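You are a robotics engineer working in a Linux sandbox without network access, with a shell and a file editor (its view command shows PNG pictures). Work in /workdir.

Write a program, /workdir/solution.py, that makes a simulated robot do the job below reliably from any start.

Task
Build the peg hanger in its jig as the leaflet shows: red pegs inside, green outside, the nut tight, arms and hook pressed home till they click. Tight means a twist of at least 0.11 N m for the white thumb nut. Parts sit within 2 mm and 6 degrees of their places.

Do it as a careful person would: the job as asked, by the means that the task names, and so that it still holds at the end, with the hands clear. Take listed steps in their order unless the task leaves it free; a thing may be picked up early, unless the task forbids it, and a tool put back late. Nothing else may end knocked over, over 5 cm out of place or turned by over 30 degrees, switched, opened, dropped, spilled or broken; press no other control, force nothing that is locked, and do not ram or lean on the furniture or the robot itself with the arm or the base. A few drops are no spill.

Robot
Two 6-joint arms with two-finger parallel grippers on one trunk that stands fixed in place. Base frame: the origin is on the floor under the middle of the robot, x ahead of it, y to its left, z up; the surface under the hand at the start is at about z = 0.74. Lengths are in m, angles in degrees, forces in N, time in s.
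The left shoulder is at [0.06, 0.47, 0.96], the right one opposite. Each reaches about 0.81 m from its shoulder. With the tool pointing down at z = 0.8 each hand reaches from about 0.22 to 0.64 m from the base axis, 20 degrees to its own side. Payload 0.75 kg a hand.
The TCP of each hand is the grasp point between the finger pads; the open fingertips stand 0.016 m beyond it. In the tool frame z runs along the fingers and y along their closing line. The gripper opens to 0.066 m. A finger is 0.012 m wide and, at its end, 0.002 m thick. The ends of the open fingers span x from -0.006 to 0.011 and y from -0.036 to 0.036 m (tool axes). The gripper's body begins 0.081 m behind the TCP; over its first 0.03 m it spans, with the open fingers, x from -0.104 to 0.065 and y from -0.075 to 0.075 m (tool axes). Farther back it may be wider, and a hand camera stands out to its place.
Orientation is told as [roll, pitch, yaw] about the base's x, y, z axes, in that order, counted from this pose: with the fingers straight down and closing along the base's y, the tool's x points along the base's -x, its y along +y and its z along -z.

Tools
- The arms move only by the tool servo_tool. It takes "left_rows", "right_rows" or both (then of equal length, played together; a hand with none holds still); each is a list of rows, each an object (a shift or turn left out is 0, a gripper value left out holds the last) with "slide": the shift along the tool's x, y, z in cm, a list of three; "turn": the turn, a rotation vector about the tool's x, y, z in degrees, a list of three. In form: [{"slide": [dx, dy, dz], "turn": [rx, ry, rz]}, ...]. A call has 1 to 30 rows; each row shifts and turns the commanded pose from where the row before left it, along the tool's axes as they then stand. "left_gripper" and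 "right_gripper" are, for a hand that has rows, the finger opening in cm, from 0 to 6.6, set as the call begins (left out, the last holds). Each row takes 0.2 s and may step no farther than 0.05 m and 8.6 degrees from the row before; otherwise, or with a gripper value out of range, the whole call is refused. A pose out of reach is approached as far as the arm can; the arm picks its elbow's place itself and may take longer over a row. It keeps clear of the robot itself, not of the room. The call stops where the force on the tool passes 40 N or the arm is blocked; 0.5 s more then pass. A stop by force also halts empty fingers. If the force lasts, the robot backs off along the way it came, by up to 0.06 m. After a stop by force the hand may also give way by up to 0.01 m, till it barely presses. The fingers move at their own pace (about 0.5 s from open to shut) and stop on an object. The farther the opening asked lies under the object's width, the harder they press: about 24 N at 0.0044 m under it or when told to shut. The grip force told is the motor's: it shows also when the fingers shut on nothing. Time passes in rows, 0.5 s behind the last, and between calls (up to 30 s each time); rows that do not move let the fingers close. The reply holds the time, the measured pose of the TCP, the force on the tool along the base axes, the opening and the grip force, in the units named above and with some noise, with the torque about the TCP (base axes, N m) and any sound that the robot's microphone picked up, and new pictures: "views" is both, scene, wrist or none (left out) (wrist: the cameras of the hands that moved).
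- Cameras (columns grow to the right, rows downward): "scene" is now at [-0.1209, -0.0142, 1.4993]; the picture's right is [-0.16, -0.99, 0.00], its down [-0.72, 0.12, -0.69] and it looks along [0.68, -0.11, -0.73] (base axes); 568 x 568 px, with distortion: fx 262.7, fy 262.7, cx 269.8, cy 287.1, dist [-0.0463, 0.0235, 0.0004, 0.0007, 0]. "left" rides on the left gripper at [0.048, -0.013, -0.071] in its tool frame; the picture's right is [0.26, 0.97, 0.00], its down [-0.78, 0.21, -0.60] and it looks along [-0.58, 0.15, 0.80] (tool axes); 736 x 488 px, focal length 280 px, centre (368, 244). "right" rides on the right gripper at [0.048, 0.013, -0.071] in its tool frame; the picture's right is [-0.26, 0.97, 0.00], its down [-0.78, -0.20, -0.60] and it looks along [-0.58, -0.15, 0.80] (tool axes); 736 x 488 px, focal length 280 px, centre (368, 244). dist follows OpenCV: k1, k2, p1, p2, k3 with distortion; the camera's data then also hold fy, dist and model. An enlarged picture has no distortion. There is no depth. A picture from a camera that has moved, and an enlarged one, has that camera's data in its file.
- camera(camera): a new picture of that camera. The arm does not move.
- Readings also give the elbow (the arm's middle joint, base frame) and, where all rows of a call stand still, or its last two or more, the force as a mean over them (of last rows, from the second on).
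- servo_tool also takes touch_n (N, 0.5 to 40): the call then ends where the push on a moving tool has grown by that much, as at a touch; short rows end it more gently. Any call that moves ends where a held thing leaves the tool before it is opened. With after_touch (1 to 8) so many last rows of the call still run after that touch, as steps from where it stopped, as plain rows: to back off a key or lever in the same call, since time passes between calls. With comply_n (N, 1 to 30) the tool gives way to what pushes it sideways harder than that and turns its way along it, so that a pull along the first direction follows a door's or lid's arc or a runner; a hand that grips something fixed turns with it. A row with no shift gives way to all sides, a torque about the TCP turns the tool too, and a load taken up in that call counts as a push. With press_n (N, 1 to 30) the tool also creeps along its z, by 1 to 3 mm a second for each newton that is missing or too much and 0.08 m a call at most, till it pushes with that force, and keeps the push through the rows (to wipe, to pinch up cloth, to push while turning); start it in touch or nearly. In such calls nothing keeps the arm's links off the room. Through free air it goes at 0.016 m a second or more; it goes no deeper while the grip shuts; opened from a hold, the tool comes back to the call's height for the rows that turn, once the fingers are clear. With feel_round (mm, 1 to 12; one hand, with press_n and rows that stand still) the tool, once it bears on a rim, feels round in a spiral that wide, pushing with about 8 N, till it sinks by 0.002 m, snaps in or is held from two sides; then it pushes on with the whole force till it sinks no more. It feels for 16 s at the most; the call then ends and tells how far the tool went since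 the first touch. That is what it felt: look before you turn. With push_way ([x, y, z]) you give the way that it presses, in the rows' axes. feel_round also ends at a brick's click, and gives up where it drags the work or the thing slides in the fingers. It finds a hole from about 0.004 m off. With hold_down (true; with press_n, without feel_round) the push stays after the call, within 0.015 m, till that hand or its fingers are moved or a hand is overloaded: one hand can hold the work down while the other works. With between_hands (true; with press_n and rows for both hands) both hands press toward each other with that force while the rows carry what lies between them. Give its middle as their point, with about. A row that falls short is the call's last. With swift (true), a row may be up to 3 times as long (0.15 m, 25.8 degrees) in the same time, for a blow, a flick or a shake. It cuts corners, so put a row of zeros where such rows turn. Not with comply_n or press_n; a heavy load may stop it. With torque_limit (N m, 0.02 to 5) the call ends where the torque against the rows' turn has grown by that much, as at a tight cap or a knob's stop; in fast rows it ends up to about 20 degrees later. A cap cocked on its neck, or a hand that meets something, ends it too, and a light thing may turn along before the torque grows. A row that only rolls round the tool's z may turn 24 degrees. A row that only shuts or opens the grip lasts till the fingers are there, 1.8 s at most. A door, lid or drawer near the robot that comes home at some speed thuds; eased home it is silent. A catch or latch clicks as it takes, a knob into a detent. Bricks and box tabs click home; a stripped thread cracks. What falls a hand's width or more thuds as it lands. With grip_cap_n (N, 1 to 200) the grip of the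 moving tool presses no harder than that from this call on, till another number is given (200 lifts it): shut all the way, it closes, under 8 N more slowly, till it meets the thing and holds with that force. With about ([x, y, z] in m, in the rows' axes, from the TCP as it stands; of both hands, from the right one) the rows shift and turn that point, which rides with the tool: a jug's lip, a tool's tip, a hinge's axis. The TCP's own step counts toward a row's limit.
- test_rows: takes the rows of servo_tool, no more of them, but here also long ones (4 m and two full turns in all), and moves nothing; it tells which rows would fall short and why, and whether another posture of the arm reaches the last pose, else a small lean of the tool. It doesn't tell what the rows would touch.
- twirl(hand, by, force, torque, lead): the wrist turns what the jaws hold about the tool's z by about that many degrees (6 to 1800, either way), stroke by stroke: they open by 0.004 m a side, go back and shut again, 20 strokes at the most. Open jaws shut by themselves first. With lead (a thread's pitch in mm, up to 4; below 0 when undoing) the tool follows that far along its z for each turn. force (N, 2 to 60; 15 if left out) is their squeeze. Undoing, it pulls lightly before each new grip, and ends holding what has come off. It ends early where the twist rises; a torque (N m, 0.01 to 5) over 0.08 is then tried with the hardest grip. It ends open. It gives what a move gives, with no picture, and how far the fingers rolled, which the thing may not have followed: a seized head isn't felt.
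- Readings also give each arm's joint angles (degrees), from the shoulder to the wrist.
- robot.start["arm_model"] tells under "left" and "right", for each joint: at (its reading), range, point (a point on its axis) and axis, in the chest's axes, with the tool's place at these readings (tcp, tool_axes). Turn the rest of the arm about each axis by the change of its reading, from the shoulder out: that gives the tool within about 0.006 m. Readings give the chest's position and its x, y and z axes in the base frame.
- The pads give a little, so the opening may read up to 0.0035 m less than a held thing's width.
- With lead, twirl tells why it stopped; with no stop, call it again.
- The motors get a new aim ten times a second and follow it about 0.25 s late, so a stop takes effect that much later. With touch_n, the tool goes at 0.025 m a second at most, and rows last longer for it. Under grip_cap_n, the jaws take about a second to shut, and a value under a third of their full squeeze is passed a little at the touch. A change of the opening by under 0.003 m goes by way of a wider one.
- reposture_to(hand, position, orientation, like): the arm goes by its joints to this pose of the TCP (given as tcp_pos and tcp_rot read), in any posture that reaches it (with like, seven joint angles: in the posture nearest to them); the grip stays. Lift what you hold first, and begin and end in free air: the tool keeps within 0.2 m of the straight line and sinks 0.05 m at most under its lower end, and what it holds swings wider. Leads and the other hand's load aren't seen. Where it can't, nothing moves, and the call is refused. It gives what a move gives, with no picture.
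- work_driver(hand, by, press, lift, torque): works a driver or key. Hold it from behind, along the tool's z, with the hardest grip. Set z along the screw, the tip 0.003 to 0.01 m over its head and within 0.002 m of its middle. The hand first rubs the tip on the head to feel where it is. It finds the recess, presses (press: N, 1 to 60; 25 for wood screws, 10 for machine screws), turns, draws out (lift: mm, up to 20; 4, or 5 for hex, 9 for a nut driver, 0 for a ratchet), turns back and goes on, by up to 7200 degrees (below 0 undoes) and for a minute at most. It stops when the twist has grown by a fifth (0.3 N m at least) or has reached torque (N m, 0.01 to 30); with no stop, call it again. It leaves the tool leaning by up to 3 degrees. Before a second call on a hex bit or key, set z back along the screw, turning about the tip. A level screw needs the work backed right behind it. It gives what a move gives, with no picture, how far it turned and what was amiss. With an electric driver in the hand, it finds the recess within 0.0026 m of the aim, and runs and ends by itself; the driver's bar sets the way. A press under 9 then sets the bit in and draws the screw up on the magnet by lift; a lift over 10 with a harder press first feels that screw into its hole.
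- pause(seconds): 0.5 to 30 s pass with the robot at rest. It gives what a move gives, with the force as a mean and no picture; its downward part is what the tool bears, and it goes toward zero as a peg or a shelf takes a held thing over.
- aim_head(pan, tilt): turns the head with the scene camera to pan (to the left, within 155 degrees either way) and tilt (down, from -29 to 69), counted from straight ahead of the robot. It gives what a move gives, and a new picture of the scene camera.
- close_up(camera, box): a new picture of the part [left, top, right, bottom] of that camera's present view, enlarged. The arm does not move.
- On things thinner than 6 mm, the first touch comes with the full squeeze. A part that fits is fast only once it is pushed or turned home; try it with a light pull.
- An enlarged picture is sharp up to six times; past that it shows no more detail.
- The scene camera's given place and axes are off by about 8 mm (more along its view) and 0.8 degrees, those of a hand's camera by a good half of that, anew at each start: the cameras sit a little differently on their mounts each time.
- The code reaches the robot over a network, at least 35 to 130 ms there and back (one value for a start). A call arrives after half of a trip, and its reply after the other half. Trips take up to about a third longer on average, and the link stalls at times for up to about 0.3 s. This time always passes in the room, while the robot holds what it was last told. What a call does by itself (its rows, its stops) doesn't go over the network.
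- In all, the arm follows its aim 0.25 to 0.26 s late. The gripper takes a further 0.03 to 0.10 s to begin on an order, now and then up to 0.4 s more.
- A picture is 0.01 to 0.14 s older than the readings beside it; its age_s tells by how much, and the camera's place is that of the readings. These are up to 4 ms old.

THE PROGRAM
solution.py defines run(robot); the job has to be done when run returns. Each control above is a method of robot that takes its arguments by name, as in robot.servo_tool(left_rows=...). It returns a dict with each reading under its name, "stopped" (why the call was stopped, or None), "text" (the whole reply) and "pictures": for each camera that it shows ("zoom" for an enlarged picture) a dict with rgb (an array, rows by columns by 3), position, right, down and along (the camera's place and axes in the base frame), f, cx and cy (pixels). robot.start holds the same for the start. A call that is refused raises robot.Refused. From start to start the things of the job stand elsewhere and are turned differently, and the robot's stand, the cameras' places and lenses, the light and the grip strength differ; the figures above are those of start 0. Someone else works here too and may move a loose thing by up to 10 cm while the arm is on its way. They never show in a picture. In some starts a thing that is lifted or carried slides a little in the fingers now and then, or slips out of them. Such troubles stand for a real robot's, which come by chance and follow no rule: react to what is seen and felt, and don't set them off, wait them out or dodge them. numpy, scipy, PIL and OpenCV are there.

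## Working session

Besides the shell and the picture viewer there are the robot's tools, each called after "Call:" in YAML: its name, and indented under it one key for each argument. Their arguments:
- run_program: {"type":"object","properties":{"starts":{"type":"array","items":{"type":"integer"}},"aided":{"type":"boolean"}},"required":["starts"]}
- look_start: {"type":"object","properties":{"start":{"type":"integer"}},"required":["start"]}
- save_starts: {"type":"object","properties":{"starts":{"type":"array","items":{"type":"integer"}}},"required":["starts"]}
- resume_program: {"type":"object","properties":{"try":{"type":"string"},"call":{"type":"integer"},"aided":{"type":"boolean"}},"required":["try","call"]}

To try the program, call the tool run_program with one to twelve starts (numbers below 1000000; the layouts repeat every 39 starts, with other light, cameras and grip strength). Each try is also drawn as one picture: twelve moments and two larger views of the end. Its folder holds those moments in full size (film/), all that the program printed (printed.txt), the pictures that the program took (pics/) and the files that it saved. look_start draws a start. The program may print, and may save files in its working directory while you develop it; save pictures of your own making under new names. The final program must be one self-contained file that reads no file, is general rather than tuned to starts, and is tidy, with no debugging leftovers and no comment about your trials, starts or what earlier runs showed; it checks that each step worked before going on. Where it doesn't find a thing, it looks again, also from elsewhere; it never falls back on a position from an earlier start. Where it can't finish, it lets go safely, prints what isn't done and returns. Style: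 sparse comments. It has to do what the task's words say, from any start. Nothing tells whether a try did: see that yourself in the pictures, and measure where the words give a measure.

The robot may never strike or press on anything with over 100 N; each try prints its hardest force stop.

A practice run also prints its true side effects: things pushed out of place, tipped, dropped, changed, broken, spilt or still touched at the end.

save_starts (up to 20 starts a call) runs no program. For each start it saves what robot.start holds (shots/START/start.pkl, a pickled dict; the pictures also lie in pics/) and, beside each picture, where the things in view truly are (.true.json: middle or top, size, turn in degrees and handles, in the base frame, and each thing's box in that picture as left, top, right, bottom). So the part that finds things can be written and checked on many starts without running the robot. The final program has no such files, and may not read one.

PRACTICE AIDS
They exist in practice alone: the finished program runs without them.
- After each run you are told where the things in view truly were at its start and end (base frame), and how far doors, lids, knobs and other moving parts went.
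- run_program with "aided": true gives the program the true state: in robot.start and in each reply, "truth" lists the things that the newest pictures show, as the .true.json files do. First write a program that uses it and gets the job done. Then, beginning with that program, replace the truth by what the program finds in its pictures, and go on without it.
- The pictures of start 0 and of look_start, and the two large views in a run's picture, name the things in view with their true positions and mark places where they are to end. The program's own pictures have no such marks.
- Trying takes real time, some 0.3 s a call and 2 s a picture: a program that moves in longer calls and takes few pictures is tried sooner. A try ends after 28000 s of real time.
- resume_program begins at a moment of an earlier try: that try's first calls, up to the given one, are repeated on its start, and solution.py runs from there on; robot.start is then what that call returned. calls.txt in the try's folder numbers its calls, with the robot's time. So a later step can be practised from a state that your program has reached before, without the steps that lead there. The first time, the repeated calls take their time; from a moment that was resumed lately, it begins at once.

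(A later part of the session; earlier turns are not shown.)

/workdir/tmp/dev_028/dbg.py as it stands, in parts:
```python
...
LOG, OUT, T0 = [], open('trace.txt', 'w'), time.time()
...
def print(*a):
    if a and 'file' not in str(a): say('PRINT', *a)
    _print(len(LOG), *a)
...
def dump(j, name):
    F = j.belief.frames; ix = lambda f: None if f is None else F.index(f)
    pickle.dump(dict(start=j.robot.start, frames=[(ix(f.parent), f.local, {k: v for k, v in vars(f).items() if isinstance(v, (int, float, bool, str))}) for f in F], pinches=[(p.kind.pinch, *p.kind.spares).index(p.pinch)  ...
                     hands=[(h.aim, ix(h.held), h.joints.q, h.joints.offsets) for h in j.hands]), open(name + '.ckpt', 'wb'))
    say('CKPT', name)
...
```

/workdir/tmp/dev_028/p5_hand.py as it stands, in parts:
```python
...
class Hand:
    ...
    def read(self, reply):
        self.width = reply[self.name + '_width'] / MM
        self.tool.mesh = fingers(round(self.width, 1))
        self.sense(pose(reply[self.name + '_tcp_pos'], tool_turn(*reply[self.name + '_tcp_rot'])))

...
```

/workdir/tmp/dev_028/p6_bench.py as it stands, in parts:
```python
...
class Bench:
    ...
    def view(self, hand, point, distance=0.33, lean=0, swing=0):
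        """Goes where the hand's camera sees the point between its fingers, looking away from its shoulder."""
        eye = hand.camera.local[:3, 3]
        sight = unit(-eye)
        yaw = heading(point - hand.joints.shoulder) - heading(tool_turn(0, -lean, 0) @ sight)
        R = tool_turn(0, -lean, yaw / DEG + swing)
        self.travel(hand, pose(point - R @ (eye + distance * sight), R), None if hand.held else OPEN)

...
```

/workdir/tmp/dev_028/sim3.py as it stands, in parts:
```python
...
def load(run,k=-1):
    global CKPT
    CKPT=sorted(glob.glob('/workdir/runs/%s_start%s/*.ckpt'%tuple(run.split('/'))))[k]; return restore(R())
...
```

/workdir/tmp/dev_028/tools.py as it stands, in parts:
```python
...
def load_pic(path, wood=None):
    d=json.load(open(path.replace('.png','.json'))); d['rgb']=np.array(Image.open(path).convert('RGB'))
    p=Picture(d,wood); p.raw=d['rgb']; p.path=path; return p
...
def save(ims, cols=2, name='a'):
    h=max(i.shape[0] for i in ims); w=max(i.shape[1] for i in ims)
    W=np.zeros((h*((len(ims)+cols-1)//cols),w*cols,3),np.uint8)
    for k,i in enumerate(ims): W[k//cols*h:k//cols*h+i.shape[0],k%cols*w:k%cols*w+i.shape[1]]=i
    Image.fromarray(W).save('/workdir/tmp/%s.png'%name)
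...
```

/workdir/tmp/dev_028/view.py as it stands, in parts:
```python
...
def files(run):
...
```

```bash
cd /workdir/dev; sed -n 330,600p p7_job.py; cat view.py tools.py dbg.py mk.py e0.py
```

```text
                    self.hand_over(part, way)
            else:
                raise Mishap(f'there is no way to grip the {part.name}')
        raise Mishap(f'the {part.name} cannot be brought to its place')

    def withdraw(self):
        """After a mishap: lifts the hands clear, and looks at what they hold."""
        for hand in self.hands:
            part = hand.held
            if part and hand.emptied:
                hand.held = None
                part.put(self.table, inv(self.table.world) @ part.world, LYING)
                self.forget(part)
            if hand.tool.place[2] < self.table.place[2] + 0.21:
                hand.move(raised(hand.tool.world, 0.075), pace=0.012, free=False)
        self.review()
        for hand in self.hands:
            if hand.held and not self.regard(hand):
                self.set_down(hand)

    # ------------------------------------------------------------ fitting

    def observe(self, part, seat, hand):
        """Both hands' cameras on what lies round the seat, and on the part; tells how well each saw the part."""
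        mouth = carry(seat.world, part.kind.tip + Z * seat.entry)
        near = [b for b in self.riders(self.jig)
                if b is not part and b.mesh.distance(carry(inv(b.world), [mouth])) < 0.03]
        points = np.vstack([part.points, mouth + 0.03 * np.vstack([np.eye(3), -np.eye(3)])])
        fits = np.array([[fit or 0 for fit in self.look(eye, [*near, part], points)]
                         for eye in (hand, self.other(hand))])
        if not seen(fits[:, :-1].max(initial=0)):
            raise Mishap(f'the place for the {part.name} is not where it was')
        return fits[:, -1]

    def poised(self, hand, seat, height):
        """The tool pose with the held part that far above the rim."""
        if self.best_goal(hand, seat.world[None], seat.drop).cost > 120:
            raise Mishap(f'the {hand.held.name} has slid in the fingers')
        return seat.tool(hand, seat.entry + height)

    def enter(self, hand, seat):
        """Brings the held part's leading end into its seat, while the other hand's camera watches."""
        part, place, self.sounds = hand.held, seat.world[:3, 3], ''
        self.make_way(hand, place)
        self.travel(hand, seat.tool(hand, seat.entry + 0.018))
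        for lean, swing, enough in VIEWS:
            self.view(self.other(hand), place, 0.33, lean, swing)
            part.doubt(SLIDE)
            own, watched = self.observe(part, seat, hand)
            if watched >= enough:
                break
        if not seen(watched) and own < 0.75:
            raise Mishap(f'the {part.name} is not to be seen in the fingers')
        for attempt in range(8):
            hand.move(self.poised(hand, seat, 0.005), pace=0.005, free=not attempt, rest=1)
            part.doubt(spread(0.3, 0.8))
            if not seen(self.observe(part, seat, hand).max()):
                break
            tip = carry(part.local, part.kind.tip)
            hand.settle(self.poised(hand, seat, 0.004), tip, across=1.4 if part.kind is PEGS else 1.0, up=1.8)
            if self.sink(hand, seat, tip):
                return
        raise Mishap(f'the {part.name} does not go in')

    def sink(self, hand, seat, tip):
        part, below = hand.held, seat.tool(hand, seat.entry - 0.005)
        hand.move(below, pace=0.002, free=False, rest=1)
        for _ in range(5):
            if 'snap' in self.sounds and part.kind in (ARMS, HOOKS):
                return True
            if seat.height(part) < seat.entry - 0.0025:
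                part.doubt(spread(0.3, 0.8))
                return (seen(self.observe(part, seat, hand).max())
                        and seat.height(part) < seat.entry - 0.0015 and seat.offset(part) < 0.0035)
            hand.trim(np.r_[1.5 * hand.miss(below, tip)[:2], -0.001, 0, 0, 0], tip)
        return False

    def click(self, hand, seat):
        part = hand.held
        for force in (3, 8, 14, 20):
            hand.push(seat.tool(hand, 0), force=force)
            if 'snap' in self.sounds:
                part.fast = True
                break
        hand.push(seat.tool(hand, seat.height(part)), force=0.5)
        if not part.fast:
            raise Mishap(f'the {part.name} does not click')

    def lower(self, hand, seat, stop):
        part = hand.held
        for height in np.linspace(seat.entry - 0.003, stop, int((seat.entry - stop) / 0.012) + 2)[1:]:
            hand.move(seat.tool(hand, height), pace=0.004, free=False, rest=1)
            if seat.height(part) > height + 0.009:
                raise Mishap(f'the {part.name} sticks')

    def fit(self, part, attempt):
        seat = self.seat_for(part, attempt < 4)
        hand = None if part.fast else self.fetch(part, seat)
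        if hand:
            self.enter(hand, seat)
            if part.kind in (ARMS, HOOKS):
                self.click(hand, seat)
            else:
                self.lower(hand, seat, {DISCS: -0.001, NUTS: THREAD - 0.002, PEGS: 0.002}[part.kind])
            cov = spread([0.5, 0.5, 1], [1.5, 1.5, 3] if part.kind is PEGS else 0.6)
            self.release(hand, seat.base, raised(seat.local, THREAD * (part is self.nut)), cov, seat.entry + 0.01)
            self.jig.doubt(SHOVE)
            if not (seen(self.observe(part, seat, hand).max()) and seat.has(part)):
                raise Mishap(f'the {part.name} is not seated')
            self.park(hand)

    # ------------------------------------------------------------ the nut

    def spindle(self, hand, roll):
        """The tool pose with the pads on the nut and the last joint at `roll`, leaning no more than reach demands."""
        pads = np.array([0.003, 0, 0.016])
        pads = inv(pose(pads, between(Z, pads - hand.joints.wrist)))
        place = carry(self.nut.world, Z * 0.004)
        out = unit((place - hand.joints.shoulder) * [1, 1, 0])
        for lean in np.arange(0, 12, 0.25) * DEG:
            axis = pose(place, between(-Z, out * np.tan(lean) - self.hub.world[:3, 2]) @ tool_turn(0, 0, 0))
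            q, spare = hand.joints.guess(axis @ pads)
            if spare > 0.017:
                break
        return axis @ flat((0, 0, 0), roll - q[5] + hand.joints.offsets[5]) @ pads

    def take_nut(self, hand, squeeze):
        """Grips the nut. Gives a function that rolls it on from there, pressing a little to keep the hub down."""
        def roll(*turns, **options):
            path = [raised(self.spindle(hand, start + turn), -PITCH * turn / (2 * np.pi)) for turn in turns]
            reply = hand.send([hand.angles(T) + lead for T in path], pace=0.01, **options)
            return -np.array(reply[hand.name + '_ft_torque']) @ hand.tool.world[:3, 2], bool(reply['stopped'])

        start = -STROKE / 2
        hand.settle(self.spindle(hand, start), Z * 0.014, across=1.5, up=1.5)
        hand.grip(0, 3, grip_cap_n=squeeze)
        lead = hand.aim - hand.angles(self.spindle(hand, start)) + hand.torques(2) / STIFFNESS
        return roll

    def clamp(self, hand, idle):
        """Turns the nut on in small steps; tells whether the twist, less the wrist's own friction, is reached."""
        roll, turn, last = self.take_nut(hand, 200), 0, 0
        while turn < STROKE and norm(hand.miss(self.spindle(hand, turn - STROKE / 2), Z * 0.014)[:2]) < 0.0045:
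            turn += (8 if last < 0.06 else 4) * DEG
            twist = roll(turn)[0] - idle
            if twist > TWIST and last > 0.7 * TWIST:
                return True
            last = twist
        return False

    def tighten(self, nut, _):
        hand, seat = self.nearest(nut.place), self.seat_for(nut)
        start, wide, idle, near = -STROKE / 2, NUTS.pinch.width + 14, [], False
        self.make_way(hand, nut.place)
        self.travel(hand, raised(self.spindle(hand, start), 0.035), wide)
        self.view(self.other(hand), nut.place, 0.33, 30)
        self.observe(nut, seat, hand)
        for _ in range(20):
            back = np.linspace(hand.joints.q[5], start, 5)[1:]
            hand.move(*[self.spindle(hand, angle) for angle in back], pace=0.01, rest=2)
            self.jig.doubt(SHOVE * 0.3)
            nut.doubt(spread([0.1, 0.1, 0.8], 0))
            if not seen(self.observe(nut, seat, hand).max()):
                raise Mishap('the thumb nut is out of sight')
            turn = min((seat.height(nut) - 0.0005) / PITCH * 2 * np.pi, STROKE)
            if turn > 40 * DEG and not (near and seat.height(nut) < 0.003):
                roll = self.take_nut(hand, 12)
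                twist, near = roll(*np.linspace(0, turn, 5), torque_limit=0.1)
                idle += [] if near else [twist]
                nut.correct(np.r_[-Z * PITCH * (hand.joints.q[5] - start) / (2 * np.pi), 0, 0, 0])
            else:
                nut.fast = self.disc.fast = self.clamp(hand, np.median(idle or 0.1))
                near = False
            hand.grip(wide, 2)
            if nut.fast:
                hand.move(raised(hand.tool.world, 0.05), pace=0.015)
                return self.park(hand)
        raise Mishap('the thumb nut does not get tight')

    # ------------------------------------------------------------ the leaflet's steps

    def set_aside(self, part, _):
        """Takes a part off the board, where it stands in the gripper's way."""
        for hand in self.hands:
            if hand.held:
                self.set_down(hand)
        self.find(part)
        if self.room_for(part.points, [(BOARD, self.board.world)]).min() < 0.02:
            way = self.best_relay(part, self.onward(part, self.seat_for(part)), -0.15)
            if way.hand:
                self.pick(part, way)
                self.lay(way.hand, way.goal)

    def persist(self, step, part):
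        for attempt in range(10):
            try:
                if attempt:
                    self.withdraw()
                return step(part, attempt)
            except Mishap as mishap:
                print(f'Trying again: {mishap}.')
        raise Trouble(f'the {part.name} fails again and again')

    def inspect(self):
        """The parts which no camera shows in their places."""
        amiss = list(self.parts)
        for hand in (None, *self.hands):
            self.park(*self.hands)
            if hand and amiss:
                self.view(hand, self.hub.place, 0.38, 25)
            if amiss:
                self.confirm(hand, self.jig)
                amiss = [part for part, fit in zip(amiss, self.look(hand, amiss))
                         if not (seen(fit) and self.seat_for(part, False).has(part))]
        self.park(*self.hands)
        return amiss

    def prepare(self):
        self.survey()
        self.persist(self.set_aside, self.hook)

    def build(self):
        for _ in range(2):
            while self.todo:
                part = self.todo[0]
                self.persist(self.fit, part)
                if part is self.nut and not part.fast:
                    self.persist(self.tighten, part)
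                self.todo.remove(part)
            self.todo = self.inspect()
            if not self.todo:
                return
        raise Trouble('not every part is to be seen in its place')

    def let_go(self):
        for hand in self.hands:
            with suppress(Exception):
                if hand.held and not hand.emptied:
                    hand.move(raised(hand.tool.world, 0.05), pace=0.012, free=False)
                    self.set_down(hand)
            with suppress(Mishap):
                hand.held = None
                hand.grip(hand.width + 12)
                self.park(hand)


def run(robot):
    job = Job(robot)
    try:
        job.prepare()
        job.build()
        print('The peg hanger is built.')
    except Exception as trouble:
        job.let_go()
        print(f'Stopped: {trouble}. Not done: {", ".join(part.name for part in job.todo)}.')
# view.py RUN cols scale n n n ...   (n: call number in trace.txt; 'c' suffix = class view, 'r' = raw)
import sys,os
for f in ('p1_geom','p2_vision','p3_things','tools'): exec(open('/workdir/dev/%s.py'%f).read())
def files(run):
    LOG,SC,start=pickle.load(open(run+'/log.pkl','rb')); F=sorted((f for f in glob.glob(run+'/pics/*.png') if not os.path.basename(f).startswith('000')),key=lambda f:int(os.path.basename(f).split('_')[0]))
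    k=0; out={}; F=F[len(F)-sum(bool(e['reply'].get('pictures')) for e in LOG):]
    for i,e in enumerate(LOG):
        if e['reply'].get('pictures'):
            if k<len(F): out[i+1]=F[k]
            k+=1
    assert k==len(F),(k,len(F))
    return LOG,SC,start,out
def rundir(a): return a if os.path.isdir(a) else sorted(glob.glob('/workdir/runs/*%s_start%s'%tuple(a.split('/'))))[-1]
if __name__=='__main__':
    LOG,SC,start,F=files(rundir(sys.argv[1])); ims=[]; scale=float(sys.argv[3])
    for a in sys.argv[4:]:
        n=max(k for k in F if k<=int(a.rstrip('cr'))); sc=SC.get(n); p=load_pic(F[n],sc and sc[2])
        if a[-1]=='c': im=classview(p)
        elif a[-1]=='r' or not sc: im=p.raw
        else:
            scene=[(globals()[m] if isinstance(m,str) else fingers(m[1] or 66),T,c) for _,m,T,c in sc[0]]
            im=overlay(p,scene,range(len(sc[1])),spacing=2.5 if scale>=1 else 1.2)
        im=cv2.resize(im,None,fx=scale,fy=scale,interpolation=cv2.INTER_AREA); cv2.putText(im,a,(4,14),0,0.5,(255,255,0),1); ims.append(im)
    save(ims,int(sys.argv[2]))
import json, pickle, glob
from PIL import Image
def load_pic(path, wood=None):
    d=json.load(open(path.replace('.png','.json'))); d['rgb']=np.array(Image.open(path).convert('RGB'))
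    p=Picture(d,wood); p.raw=d['rgb']; p.path=path; return p
def overlay(pic, scene, wanted=None, scale=1, spacing=3):
    E=Edges(pic,scene,range(len(scene)) if wanted is None else wanted,spacing/scale)
    im=cv2.resize(pic.raw,None,fx=scale,fy=scale,interpolation=cv2.INTER_CUBIC)
    for p,o in zip(E.pixels,E.outline):
        x,y=(p*scale).astype(int); im[y,x]=(0,255,0) if o else (0,255,255)
    return im
def save(ims, cols=2, name='a'):
    h=max(i.shape[0] for i in ims); w=max(i.shape[1] for i in ims)
    W=np.zeros((h*((len(ims)+cols-1)//cols),w*cols,3),np.uint8)
    for k,i in enumerate(ims): W[k//cols*h:k//cols*h+i.shape[0],k%cols*w:k%cols*w+i.shape[1]]=i
    Image.fromarray(W).save('/workdir/tmp/%s.png'%name)
def classview(pic):
    pal=np.array([[0,0,0],[200,0,255],[255,255,255],[255,0,0],[0,255,0],[0,0,160],[0,0,0]],np.float32)
    return np.clip(pic.colours@pal,0,255).astype(np.uint8)
def shift_to_mask(pic, scene, colours, reach=0.2):
    s=4; L=paint(pic,scene,s); col=np.array([c for _,_,c in scene]+[0])[L]
    R=int(reach*pic.f/s); tot=0
    for c in colours:
        m=cv2.resize(pic.colours[...,c],L.shape[::-1],interpolation=cv2.INTER_AREA)-0.4
        m=m*(1-cv2.resize(pic.colours[...,BLACK],L.shape[::-1],interpolation=cv2.INTER_AREA))
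        tot=tot+cv2.matchTemplate(np.pad(m,R),(col==c).astype(np.float32),cv2.TM_CCORR)
    y,x=np.unravel_index(tot.argmax(),tot.shape)
    return np.array([x-R,y-R])*s
np.set_printoptions(precision=2,suppress=True,linewidth=200)


# ======== dev only
import pickle, time, os
np.set_printoptions(precision=1, suppress=True, linewidth=220)
LOG, OUT, T0 = [], open('trace.txt', 'w'), time.time()
def say(*a):
    _print('%4d' % len(LOG), *a, file=OUT); OUT.flush()
def show6(d): return '%s mm %s deg' % (d[:3] / MM, d[3:] / DEG)
class Logged:
    def __init__(s, robot): s.r = robot; s.start = robot.start; s.Refused = getattr(robot, 'Refused', Exception)
    def __getattr__(s, name):
        def f(**kw):
            t = time.time(); r = getattr(s.r, name)(**kw)
            LOG.append(dict(name=name, kw=kw, wall=time.time() - t, reply={k: (v if k != 'pictures' else {c: {a: b for a, b in p.items() if a != 'rgb'} for c, p in v.items()}) for k, v in r.items()}))
            odd = [k + ': ' + str(v) for k, v in r.items() if k not in s.start and 'mean force' not in k and 'allow a turn' not in k and k != 'truth']
            if name not in ('camera', 'close_up') and (odd or r['stopped']): say('   !!', name, odd, r['stopped'])
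            return r
        return f
_track = track
def track(pic, camera, body, bodies, riders=(), slacks=()):
    TRIED.clear(); before, G = body.belief.relative(body, camera)
    TRACKS.append(dict(n=len(LOG), wood=pic.wood, cov=G @ body.belief.cov @ G.T, body=item(body, camera), riders=[item(b, camera) for b in riders], others=[item(b, camera) for b in bodies if b is not body and b not in riders]))
    fit = _track(pic, camera, body, bodies, riders, slacks)
    T, G = body.belief.relative(body, camera)
    say('   see', pic.source, body.name, None if fit is None else round(fit, 2), show6(gap(T, before)), ('TRIED ' + str(TRIED)) if len(TRIED) > 1 else '')
    TRACKS[-1].update(fit=fit, after=T)
    if not hasattr(pic, 'seen'): pic.seen = []
    pic.seen.append((body, fit)); PENDING[:] = [pic, camera, list(bodies), len(LOG)]
    draw()
    return fit
PENDING, TRACKS, TRIED = [], [], []
_solve = Sighting.solve
def solve(s, *a):
    f = _solve(s, *a); TRIED.append(f and round(float(f), 2)); return f
Sighting.solve = solve
_spot = Bench.spot
def spot(s, part, pic, hand):
    TRIED.clear(); t = time.time(); fit, T = _spot(s, part, pic, hand)
    say('SPOT', part.name, hand and hand.name, round(fit, 2), *(() if T is None else (carry(T, part.mesh.middle) / MM, 'up', T[2, :3] * 10)), TRIED, round(time.time() - t, 1)); return fit, T
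Bench.spot = spot
_print = print
def print(*a):
    if a and 'file' not in str(a): say('PRINT', *a)
    _print(len(LOG), *a)
def item(b, camera): return b.name, MESHES.get(id(b.mesh)) or ('fingers', WIDTHS.get(id(b.mesh))), inv(camera.world) @ b.world, b.colour
def draw():
    pic, camera, bodies, n = PENDING
    bodies = [b for b, _ in pic.seen] + [b for b in bodies if all(b is not c for c, _ in pic.seen)]
    pic.scene = [(b.mesh, inv(camera.world) @ b.world, b.colour) for b in bodies]; SCENES[n] = ([(b.name, b.mesh is b.mesh and (MESHES.get(id(b.mesh)) or ('fingers', WIDTHS.get(id(b.mesh)))), T, c) for b, (m, T, c) in zip(bodies, pic.scene)], [f for _, f in pic.seen], pic.wood)
SCENES, WIDTHS = {}, {}
MESHES = {id(v): k for k, v in list(globals().items()) if isinstance(v, Mesh)}
_fingers = fingers
def fingers(w):
    m = _fingers(w); WIDTHS[id(m)] = w; return m
_snap = Bench.snap
def snap(s, hand, *a):
    p = _snap(s, hand, *a); p.source = hand.name if hand else 'scene'; return p
Bench.snap = snap
def wrap_hand(name):
    f = getattr(Hand, name)
    def g(s, *a, **k):
        q0 = s.joints.q; r = f(s, *a, **k)
        if name == 'send': LOG[-1].update(hand=s.name, aim=s.aim.copy(), q=s.joints.q.copy(), q0=q0, sag=s.sag(s.joints.q)); return r
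        d = gap(s.tool.world, a[-1]) if name in ('move', 'push') else -s.miss(a[0], a[1] if len(a) > 1 else np.zeros(3)) if name == 'settle' else None
        say(s.name, name, r if name == 'settle' else '', 'at', s.tool.place / MM, '' if d is None else 'err ' + show6(d), 'w %.1f' % s.width, 'F', np.array(LOG[-1]['reply'].get(s.name + '_mean force', LOG[-1]['reply'].get(s.name + '_ft_force', Z * 0))), 'Tz %.2f' % (np.array(LOG[-1]['reply'].get(s.name + '_ft_torque', Z * 0)) @ s.tool.world[:3, 2]), ('asked ' + str(a[0][:3] / MM)) if name == 'trim' else '')
        return r
    setattr(Hand, name, g)
for n_ in ('send', 'move', 'settle', 'push', 'grip', 'trim'): wrap_hand(n_)
_take = Job.take_nut
def take_nut(s, hand, squeeze):
    roll = _take(s, hand, squeeze); z = hand.tool.place[2]
    def g(*turns, **k):
        r = roll(*turns, **k); say('ROLL', squeeze, 'turn %.0f' % ((hand.joints.q[5] + STROKE / 2) / DEG), 'rise %.1f' % ((hand.tool.place[2] - z) / MM), 'err', show6(-hand.miss(s.spindle(hand, hand.joints.q[5]), Z * 0.014)), 'w %.1f' % hand.width, 'twist %.2f' % r[0], r[1]); return r
    return g
Job.take_nut = take_nut
def truth(job):
    for b in job.things:
        W = b.world; say('  est', b.name, carry(W, b.mesh.middle) / MM, 'yaw %.1f tilt %.1f' % (heading(W[:3, 0]) / DEG, slant(W[:3, 2]) / DEG))
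    for h in job.hands: say('  ', h.name, 'offsets', h.joints.offsets / DEG, 'mount', show6(gap(h.camera.local, h.mount)))
def run(robot):
    r = Logged(robot); job = restore(r) if CKPT else Job(r)
    try: main(job)
    except (Trouble, Mishap) as trouble:
        print('Stopped', trouble); job.let_go()
    except Exception:
        import traceback; say(traceback.format_exc()); print(traceback.format_exc().splitlines()[-1])
    finally:
        truth(job); say('wall', time.time() - T0, 'cpu', time.process_time())
        pickle.dump((LOG, SCENES, {k: v for k, v in robot.start.items()}), open('log.pkl', 'wb')); pickle.dump(TRACKS, open('tracks.pkl', 'wb'))

def tell(name, plan, part):
    cost, hand, hold, pinch, goal = plan[:5]
    say('PLAN', name, type(plan).__name__, round(cost, 1), hand and hand.name, *(() if hand is None else ('at', part.place / MM, 'w', pinch.width, 'pick lean %.0f yaw %.0f' % (slant(-(part.world @ hold)[:3, 2]) / DEG, heading(-(part.world @ hold)[:3, 0]) / DEG), 'goal', goal[:3, 3] / MM, 'yaw %.0f' % (heading(goal[:3, 0]) / DEG), 'lean %.0f' % (slant(-(goal @ hold)[:3, 2]) / DEG))))
def dump(j, name):
    F = j.belief.frames; ix = lambda f: None if f is None else F.index(f)
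    pickle.dump(dict(start=j.robot.start, frames=[(ix(f.parent), f.local, {k: v for k, v in vars(f).items() if isinstance(v, (int, float, bool, str))}) for f in F], pinches=[(p.kind.pinch, *p.kind.spares).index(p.pinch) for p in j.parts], origins=[(ix(p.origin[0]), *p.origin[1:]) for p in j.parts], cov=j.belief.cov, things=[ix(t) for t in j.things], wood=j.wood, todo=[ix(t) for t in j.todo],
                     hands=[(h.aim, ix(h.held), h.joints.q, h.joints.offsets) for h in j.hands]), open(name + '.ckpt', 'wb'))
    say('CKPT', name)
def restore(r):
    s = pickle.load(open(CKPT, 'rb')); now = r.start; r.start = s['start']; j = Job(r); F = j.belief.frames; at = lambda i: None if i is None else F[i]
    for f, (p, local, extra) in zip(F, s['frames']): f.parent, f.local = at(p), local; vars(f).update(extra)
    j.belief.cov, j.things, j.wood = s['cov'], [F[i] for i in s['things']], s['wood']
    j.todo = [F[i] for i in s['todo']]
    for p, k in zip(j.parts, s.get('pinches', [])): p.pinch = (p.kind.pinch, *p.kind.spares)[k]
    for p, o in zip(j.parts, s.get('origins', [])): p.origin = (F[o[0]], *o[1:])
    for h, (aim, held, q, offsets) in zip(j.hands, s['hands']):
        h.aim, h.held, h.joints.q, h.joints.offsets = aim, at(held), q, offsets; h.joints.correct(0)
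        if 'left_width' in now: h.read(now)
    return j
CKPT = None
_height = Seat.height
def height(s, part):
    h = _height(s, part); T = inv(s.world) @ part.world
    say('REL', part.name, 'tip', (carry(T, part.kind.tip) - part.kind.tip) / MM, 'turn', rotvec(T) / DEG); return h
Seat.height = height
def announce(cls, name):
    f = getattr(cls, name)
    def g(s, *a, **k):
        if name in ('fit', 'withdraw', 'tighten', 'inspect'): dump(s, 'c%04d' % len(LOG))
        say('>>', name.upper(), *[getattr(x, 'name', '') for x in a])
        r = f(s, *a, **k)
        return r
    setattr(cls, name, g)
for n_ in ('fit', 'pick', 'lay', 'enter', 'click', 'lower', 'tighten', 'find', 'hunt', 'review', 'withdraw', 'set_down', 'discover', 'hand_over', 'vouch', 'inspect', 'seize'): announce(Job, n_)
_pick = Job.pick
def pick(s, part, way):
    tell(part.name, way, part); return _pick(s, part, way)
Job.pick = pick
import sys,glob
src=''.join(open(f).read() for f in sorted(glob.glob('/workdir/dev/p[0-9]_*.py')))
if len(sys.argv)>1: src+=open('/workdir/dev/dbg.py').read()+open('/workdir/dev/%s.py'%sys.argv[1]).read()
open('/workdir/solution.py','w').write(src); compile(src,'solution.py','exec'); print(src.count('\n'),'lines')
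def main(j):
    if not CKPT: j.prepare()
    j.build()
```

```bash
cd /workdir; ls runs | wc -l; ls shots | tr '\n' ' '; ls shots/156 shots/156/pics; cd dev; python3 view.py 028/118 4 0.5 4r 5r 7r 9r 4c 5c 7c 9c 4 5 7 9
```

```text
148
0 1 10 11 12 13 14 15 156 157 158 159 16 160 161 162 163 164 165 166 167 168 169 17 170 171 172 173 174 175 18 19 2 3 4 5 6 7 8 9 shots/156:
pics
start.pkl

shots/156/pics:
000_left.json
000_left.png
000_left.true.json
000_right.json
000_right.png
000_right.true.json
000_scene.json
000_scene.png
000_scene.true.json
```

View /workdir/tmp/a.png

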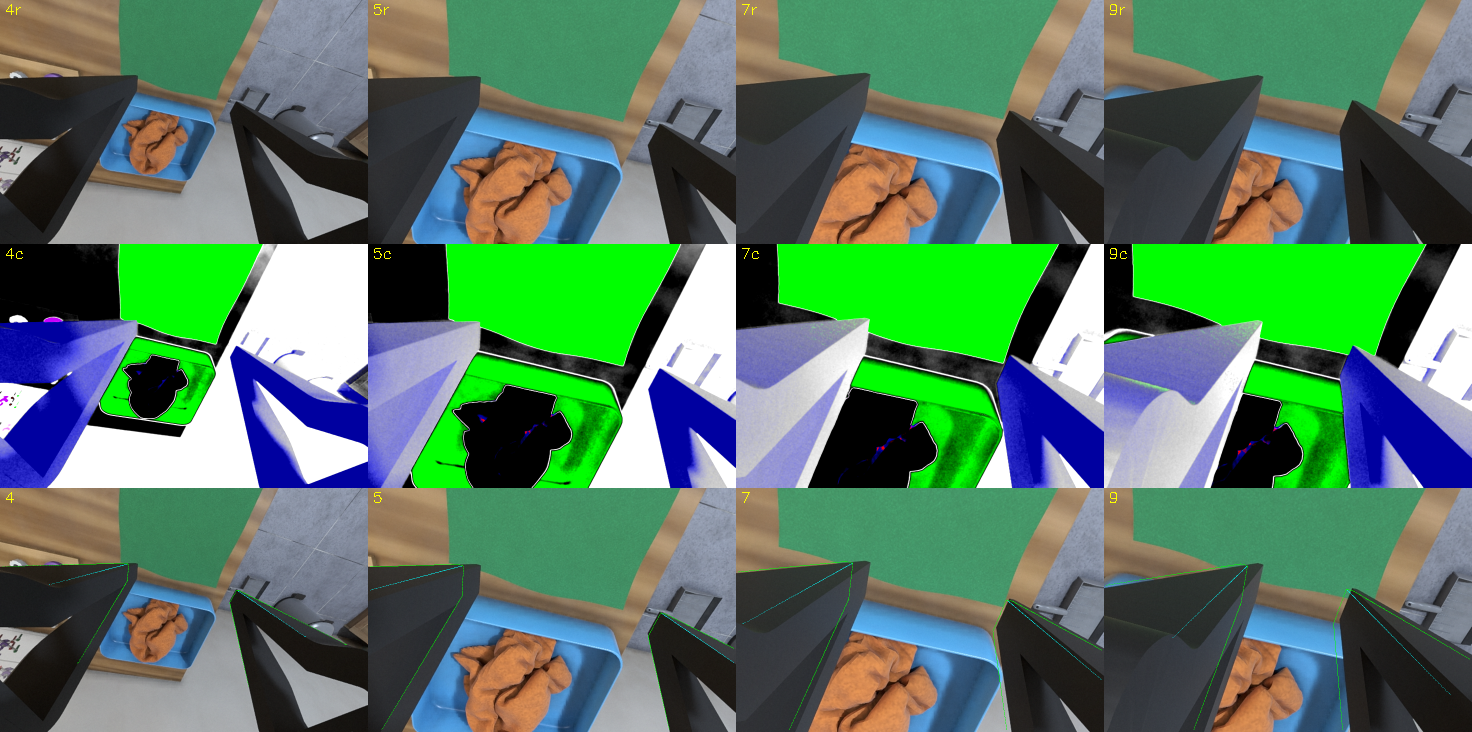

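```bash
cd /workdir/dev; cat > cal0.py <<'EOF'
import sys,os,re
exec(open('/workdir/dev/view.py').read().split("if __name__")[0])
out={}
for run in sorted(glob.glob('/workdir/runs/*_start*')):
    n=int(os.path.basename(run)[:3]) if os.path.basename(run)[:3].isdigit() else 0
    if not os.path.exists(run+'/log.pkl') or not os.path.exists(run+'/trace.txt'): continue
    try: LOG,SC,start,F=files(run)
    except Exception as e: continue
    if start.get('time',0)>0.01: continue
    s=int(run.split('start')[-1]); rec={}
    for name in ('left','right'):
        ks=[k for k in sorted(F) if LOG[k-1]['kw'].get('camera')==name][:4]
        if len(ks)<4 or LOG[ks[0]-1]['name']!='camera' or ks[-1]-ks[0]!=5: continue
        w=[]
        for k in ks:
            e=[e for e in LOG[:k] if name+'_width' in e['reply']][-1]; w.append(e['reply'][name+'_width'])
        m=[l for l in open(run+'/trace.txt') if name+' offsets' in l]
        mount=None
        if m: mount=np.array([float(x) for x in re.findall(r'-?\d+\.\d*',m[-1].split('mount')[1])])
        rec[name]=dict(files=[F[k] for k in ks],widths=w,mount=mount,calls=len(LOG),run=run,start={k:v for k,v in start.items()})
    for name,r in rec.items():
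        if (s,name) not in out or r['calls']>=out[s,name]['calls']-200: out[s,name]=r
print(len(out), sorted({s for s,_ in out}))
pickle.dump(out,open('/workdir/tmp/cal.pkl','wb'))
EOF
time python3 cal0.py
```

```text
123 [0, 1, 2, 3, 4, 5, 6, 7, 8, 9, 10, 11, 12, 13, 14, 15, 16, 17, 18, 19, 39, 40, 41, 42, 43, 44, 45, 46, 47, 48, 49, 50, 51, 52, 53, 54, 57, 58, 78, 79, 80, 81, 82, 83, 84, 85, 86, 87, 88, 89, 90, 91, 92, 93, 94, 95, 96, 97, 117, 118, 119, 120]
real	0m6.359s
user	0m4.949s
sys	0m0.809s
```

```bash
cd /workdir/dev; python3 view.py 028/120 4 0.5 4r 5r 7r 9r; cat > tmpv.py <<'EOF'
from PIL import Image
import numpy as np
a=np.array(Image.open('/workdir/tmp/a.png'))
import glob
d=glob.glob('/workdir/runs/028_start120')[0]
ims=[np.array(Image.open(d+'/pics/000_%s.png'%n).convert('RGB').resize((368,244))) for n in ('left','right','scene')] if glob.glob(d+'/pics/000_left.png') else []
if ims:
    row=np.zeros_like(a); 
    for k,i in enumerate(ims): row[:,k*368:k*368+368]=i
    a=np.vstack([a,row])
Image.fromarray(a).save('/workdir/tmp/a.png')
EOF
python3 tmpv.py
```

```text
(no output)
```

View /workdir/tmp/a.png

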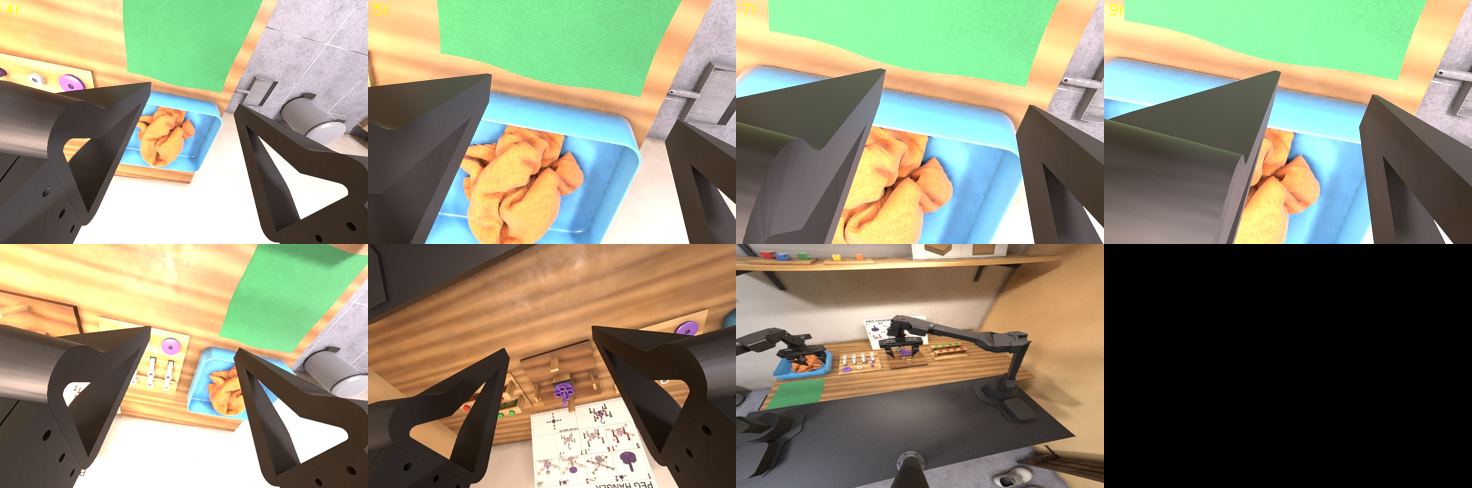

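```bash
cd /workdir/dev; cat > cal1.py <<'EOF'
import sys,os,re
exec(open('/workdir/dev/view.py').read().split("if __name__")[0])
C=pickle.load(open('/workdir/tmp/cal.pkl','rb'))
rows=[]
def wood(rgb):
    px=cv2.GaussianBlur(rgb.astype(np.float32),(0,0),0.8)[::4,::4].reshape(-1,3)+1
    r,g,b=px.T
    w=(r>60)&(g>0.55*r)&(g<0.93*r)&(b<0.85*g)&(b>0.25*r)&(b<0.72*r)
    return np.median(px[w],0), w.mean(), (r[w]>250).mean()
for (s,name),r in C.items():
    p=load_pic(r['files'][0]); rows.append((s,name,p.wood,*wood(p.raw),'cal'))
for d in glob.glob('/workdir/shots/*'):
    s=int(d.split('/')[-1])
    if s<100: continue
    for name in ('left','right','scene'):
        p=load_pic(d+'/pics/000_%s.png'%name); rows.append((s,name,p.wood,*wood(p.raw),'start'))
rows.sort(key=lambda r:r[3].sum())
for r in rows[:8]+rows[-22:]: print(r[0],r[1],r[2].round(),r[3].round(),'share %.2f sat %.2f'%r[4:6],r[6])
EOF
python3 cal1.py
```

```text
167 scene [129.  94.  65.] [128.  93.  64.] share 0.46 sat 0.00 start
167 left [139. 103.  69.] [139. 103.  69.] share 0.33 sat 0.00 start
96 right [141. 104.  69.] [142. 104.  68.] share 0.61 sat 0.00 cal
48 left [142. 104.  70.] [142. 104.  70.] share 0.18 sat 0.00 cal
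161 scene [139. 107.  75.] [139. 106.  74.] share 0.37 sat 0.00 start
90 right [145. 107.  70.] [145. 106.  69.] share 0.63 sat 0.00 cal
174 left [141. 106.  76.] [141. 106.  76.] share 0.24 sat 0.00 start
162 left [144. 107.  74.] [144. 107.  74.] share 0.32 sat 0.00 start
170 left [197. 156. 109.] [198. 157. 110.] share 0.33 sat 0.04 start
86 right [201. 146.  96.] [211. 155. 103.] share 0.65 sat 0.18 cal
7 left [196. 157. 115.] [196. 157. 116.] share 0.18 sat 0.01 cal
79 left [205. 151. 109.] [206. 152. 111.] share 0.18 sat 0.04 cal
156 left [205. 153. 104.] [210. 156. 108.] share 0.32 sat 0.08 start
163 left [202. 152. 101.] [211. 159. 108.] share 0.30 sat 0.12 start
7 right [200. 158. 112.] [203. 161. 114.] share 0.62 sat 0.05 cal
157 right [210. 156. 100.] [216. 161. 104.] share 0.62 sat 0.15 start
81 left [205. 159. 114.] [206. 160. 115.] share 0.17 sat 0.02 cal
14 left [217. 155. 103.] [224. 159. 106.] share 0.20 sat 0.18 cal
119 left [214. 162. 113.] [215. 163. 113.] share 0.19 sat 0.05 cal
161 right [208. 166. 115.] [211. 169. 117.] share 0.68 sat 0.06 start
163 right [214. 161. 105.] [222. 167. 109.] share 0.61 sat 0.18 start
52 right [203. 141.  92.] [227. 163. 110.] share 0.64 sat 0.32 cal
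11 left [217. 165. 115.] [221. 167. 116.] share 0.21 sat 0.11 cal
9 left [217. 165. 119.] [221. 166. 120.] share 0.18 sat 0.10 cal
6 left [215. 156. 110.] [226. 168. 116.] share 0.19 sat 0.24 cal
40 left [216. 164. 114.] [223. 171. 118.] share 0.19 sat 0.18 cal
164 scene [179. 142. 101.] [228. 174. 117.] share 0.36 sat 0.36 start
42 left [220. 167. 118.] [228. 172. 121.] share 0.18 sat 0.26 cal
10 left [225. 163. 113.] [241. 172. 121.] share 0.20 sat 0.40 cal
120 left [70. 55. 45.] [254. 188. 122.] share 0.20 sat 0.54 cal
```

Call:
save_starts:
  starts: [195,196,197,198,199,200,201,202,203,204,205,206,207,208,209,210,211,212,213,214]

```text
shots/195: start.pkl, pics/000_scene.true.json, pics/000_right.true.json, pics/000_left.true.json
shots/196: start.pkl, pics/000_scene.true.json, pics/000_right.true.json, pics/000_left.true.json
shots/197: start.pkl, pics/000_scene.true.json, pics/000_right.true.json, pics/000_left.true.json
shots/198: start.pkl, pics/000_scene.true.json, pics/000_right.true.json, pics/000_left.true.json
shots/199: start.pkl, pics/000_scene.true.json, pics/000_right.true.json, pics/000_left.true.json
shots/200: start.pkl, pics/000_scene.true.json, pics/000_right.true.json, pics/000_left.true.json
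shots/201: start.pkl, pics/000_scene.true.json, pics/000_right.true.json, pics/000_left.true.json
shots/202: start.pkl, pics/000_scene.true.json, pics/000_right.true.json, pics/000_left.true.json
shots/203: start.pkl, pics/000_scene.true.json, pics/000_right.true.json, pics/000_left.true.json
shots/204: start.pkl, pics/000_scene.true.json, pics/000_right.true.json, pics/000_left.true.json
shots/205: start.pkl, pics/000_scene.true.json, pics/000_right.true.json, pics/000_left.true.json
shots/206: start.pkl, pics/000_scene.true.json, pics/000_right.true.json, pics/000_left.true.json
shots/207: start.pkl, pics/000_scene.true.json, pics/000_right.true.json, pics/000_left.true.json
shots/208: start.pkl, pics/000_scene.true.json, pics/000_right.true.json, pics/000_left.true.json
shots/209: start.pkl, pics/000_scene.true.json, pics/000_right.true.json, pics/000_left.true.json
shots/210: start.pkl, pics/000_scene.true.json, pics/000_right.true.json, pics/000_left.true.json
shots/211: start.pkl, pics/000_scene.true.json, pics/000_right.true.json, pics/000_left.true.json
shots/212: start.pkl, pics/000_scene.true.json, pics/000_right.true.json, pics/000_left.true.json
shots/213: start.pkl, pics/000_scene.true.json, pics/000_right.true.json, pics/000_left.true.json
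shots/214: start.pkl, pics/000_scene.true.json, pics/000_right.true.json, pics/000_left.true.json
```

Call:
save_starts:
  starts: [234,235,236,237,238,239,240,241,242,243,244,245,246,247,248,249,250,251,252,253]

```text
shots/234: start.pkl, pics/000_scene.true.json, pics/000_right.true.json, pics/000_left.true.json
shots/235: start.pkl, pics/000_scene.true.json, pics/000_right.true.json, pics/000_left.true.json
shots/236: start.pkl, pics/000_scene.true.json, pics/000_right.true.json, pics/000_left.true.json
shots/237: start.pkl, pics/000_scene.true.json, pics/000_right.true.json, pics/000_left.true.json
shots/238: start.pkl, pics/000_scene.true.json, pics/000_right.true.json, pics/000_left.true.json
shots/239: start.pkl, pics/000_scene.true.json, pics/000_right.true.json, pics/000_left.true.json
shots/240: start.pkl, pics/000_scene.true.json, pics/000_right.true.json, pics/000_left.true.json
shots/241: start.pkl, pics/000_scene.true.json, pics/000_right.true.json, pics/000_left.true.json
shots/242: start.pkl, pics/000_scene.true.json, pics/000_right.true.json, pics/000_left.true.json
shots/243: start.pkl, pics/000_scene.true.json, pics/000_right.true.json, pics/000_left.true.json
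shots/244: start.pkl, pics/000_scene.true.json, pics/000_right.true.json, pics/000_left.true.json
shots/245: start.pkl, pics/000_scene.true.json, pics/000_right.true.json, pics/000_left.true.json
shots/246: start.pkl, pics/000_scene.true.json, pics/000_right.true.json, pics/000_left.true.json
shots/247: start.pkl, pics/000_scene.true.json, pics/000_right.true.json, pics/000_left.true.json
shots/248: start.pkl, pics/000_scene.true.json, pics/000_right.true.json, pics/000_left.true.json
shots/249: start.pkl, pics/000_scene.true.json, pics/000_right.true.json, pics/000_left.true.json
shots/250: start.pkl, pics/000_scene.true.json, pics/000_right.true.json, pics/000_left.true.json
shots/251: start.pkl, pics/000_scene.true.json, pics/000_right.true.json, pics/000_left.true.json
shots/252: start.pkl, pics/000_scene.true.json, pics/000_right.true.json, pics/000_left.true.json
shots/253: start.pkl, pics/000_scene.true.json, pics/000_right.true.json, pics/000_left.true.json
```

Call:
save_starts:
  starts: [273,274,275,276,277,278,279,280,281,282,283,284,285,286,287,288,289,290,291,292]

```text
shots/273: start.pkl, pics/000_scene.true.json, pics/000_right.true.json, pics/000_left.true.json
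shots/274: start.pkl, pics/000_scene.true.json, pics/000_right.true.json, pics/000_left.true.json
shots/275: start.pkl, pics/000_scene.true.json, pics/000_right.true.json, pics/000_left.true.json
shots/276: start.pkl, pics/000_scene.true.json, pics/000_right.true.json, pics/000_left.true.json
shots/277: start.pkl, pics/000_scene.true.json, pics/000_right.true.json, pics/000_left.true.json
shots/278: start.pkl, pics/000_scene.true.json, pics/000_right.true.json, pics/000_left.true.json
shots/279: start.pkl, pics/000_scene.true.json, pics/000_right.true.json, pics/000_left.true.json
shots/280: start.pkl, pics/000_scene.true.json, pics/000_right.true.json, pics/000_left.true.json
shots/281: start.pkl, pics/000_scene.true.json, pics/000_right.true.json, pics/000_left.true.json
shots/282: start.pkl, pics/000_scene.true.json, pics/000_right.true.json, pics/000_left.true.json
shots/283: start.pkl, pics/000_scene.true.json, pics/000_right.true.json, pics/000_left.true.json
shots/284: start.pkl, pics/000_scene.true.json, pics/000_right.true.json, pics/000_left.true.json
shots/285: start.pkl, pics/000_scene.true.json, pics/000_right.true.json, pics/000_left.true.json
shots/286: start.pkl, pics/000_scene.true.json, pics/000_right.true.json, pics/000_left.true.json
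shots/287: start.pkl, pics/000_scene.true.json, pics/000_right.true.json, pics/000_left.true.json
shots/288: start.pkl, pics/000_scene.true.json, pics/000_right.true.json, pics/000_left.true.json
shots/289: start.pkl, pics/000_scene.true.json, pics/000_right.true.json, pics/000_left.true.json
shots/290: start.pkl, pics/000_scene.true.json, pics/000_right.true.json, pics/000_left.true.json
shots/291: start.pkl, pics/000_scene.true.json, pics/000_right.true.json, pics/000_left.true.json
shots/292: start.pkl, pics/000_scene.true.json, pics/000_right.true.json, pics/000_left.true.json
```

Call:
save_starts:
  starts: [312,313,314,315,316,317,318,319,320,321,322,323,324,325,326,327,328,329,330,331]

```text
shots/312: start.pkl, pics/000_scene.true.json, pics/000_right.true.json, pics/000_left.true.json
shots/313: start.pkl, pics/000_scene.true.json, pics/000_right.true.json, pics/000_left.true.json
shots/314: start.pkl, pics/000_scene.true.json, pics/000_right.true.json, pics/000_left.true.json
shots/315: start.pkl, pics/000_scene.true.json, pics/000_right.true.json, pics/000_left.true.json
shots/316: start.pkl, pics/000_scene.true.json, pics/000_right.true.json, pics/000_left.true.json
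shots/317: start.pkl, pics/000_scene.true.json, pics/000_right.true.json, pics/000_left.true.json
shots/318: start.pkl, pics/000_scene.true.json, pics/000_right.true.json, pics/000_left.true.json
shots/319: start.pkl, pics/000_scene.true.json, pics/000_right.true.json, pics/000_left.true.json
shots/320: start.pkl, pics/000_scene.true.json, pics/000_right.true.json, pics/000_left.true.json
shots/321: start.pkl, pics/000_scene.true.json, pics/000_right.true.json, pics/000_left.true.json
shots/322: start.pkl, pics/000_scene.true.json, pics/000_right.true.json, pics/000_left.true.json
shots/323: start.pkl, pics/000_scene.true.json, pics/000_right.true.json, pics/000_left.true.json
shots/324: start.pkl, pics/000_scene.true.json, pics/000_right.true.json, pics/000_left.true.json
shots/325: start.pkl, pics/000_scene.true.json, pics/000_right.true.json, pics/000_left.true.json
shots/326: start.pkl, pics/000_scene.true.json, pics/000_right.true.json, pics/000_left.true.json
shots/327: start.pkl, pics/000_scene.true.json, pics/000_right.true.json, pics/000_left.true.json
shots/328: start.pkl, pics/000_scene.true.json, pics/000_right.true.json, pics/000_left.true.json
shots/329: start.pkl, pics/000_scene.true.json, pics/000_right.true.json, pics/000_left.true.json
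shots/330: start.pkl, pics/000_scene.true.json, pics/000_right.true.json, pics/000_left.true.json
shots/331: start.pkl, pics/000_scene.true.json, pics/000_right.true.json, pics/000_left.true.json
```

```bash
cd /workdir/dev; ls ../shots | wc -l; python3 cal1.py
```

```text
120
273 scene [118.  86.  61.] [115.  84.  60.] share 0.37 sat 0.00 start
331 scene [117.  86.  60.] [118.  86.  60.] share 0.41 sat 0.00 start
323 scene [123.  94.  65.] [123.  93.  64.] share 0.40 sat 0.00 start
241 left [126.  94.  62.] [126.  94.  62.] share 0.33 sat 0.00 start
167 scene [129.  94.  65.] [128.  93.  64.] share 0.46 sat 0.00 start
235 scene [135.  95.  61.] [134.  93.  60.] share 0.47 sat 0.00 start
286 scene [129.  97.  66.] [128.  95.  65.] share 0.38 sat 0.00 start
204 scene [127.  95.  67.] [127.  95.  67.] share 0.42 sat 0.00 start
81 left [205. 159. 114.] [206. 160. 115.] share 0.17 sat 0.02 cal
214 left [207. 157. 109.] [210. 160. 112.] share 0.30 sat 0.07 start
243 left [197. 143.  98.] [215. 158. 111.] share 0.29 sat 0.23 start
14 left [217. 155. 103.] [224. 159. 106.] share 0.20 sat 0.18 cal
119 left [214. 162. 113.] [215. 163. 113.] share 0.19 sat 0.05 cal
322 right [208. 160. 113.] [212. 163. 116.] share 0.67 sat 0.07 start
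248 left [212. 150. 101.] [224. 160. 109.] share 0.36 sat 0.24 start
239 left [213. 165. 115.] [214. 165. 115.] share 0.35 sat 0.01 start
161 right [208. 166. 115.] [211. 169. 117.] share 0.68 sat 0.06 start
163 right [214. 161. 105.] [222. 167. 109.] share 0.61 sat 0.18 start
288 right [208. 162. 118.] [212. 167. 121.] share 0.61 sat 0.07 start
52 right [203. 141.  92.] [227. 163. 110.] share 0.64 sat 0.32 cal
11 left [217. 165. 115.] [221. 167. 116.] share 0.21 sat 0.11 cal
243 right [214. 163. 114.] [220. 168. 118.] share 0.66 sat 0.16 start
9 left [217. 165. 119.] [221. 166. 120.] share 0.18 sat 0.10 cal
6 left [215. 156. 110.] [226. 168. 116.] share 0.19 sat 0.24 cal
40 left [216. 164. 114.] [223. 171. 118.] share 0.19 sat 0.18 cal
197 left [210. 156. 110.] [225. 169. 119.] share 0.33 sat 0.21 start
164 scene [179. 142. 101.] [228. 174. 117.] share 0.36 sat 0.36 start
42 left [220. 167. 118.] [228. 172. 121.] share 0.18 sat 0.26 cal
10 left [225. 163. 113.] [241. 172. 121.] share 0.20 sat 0.40 cal
120 left [70. 55. 45.] [254. 188. 122.] share 0.20 sat 0.54 cal
```

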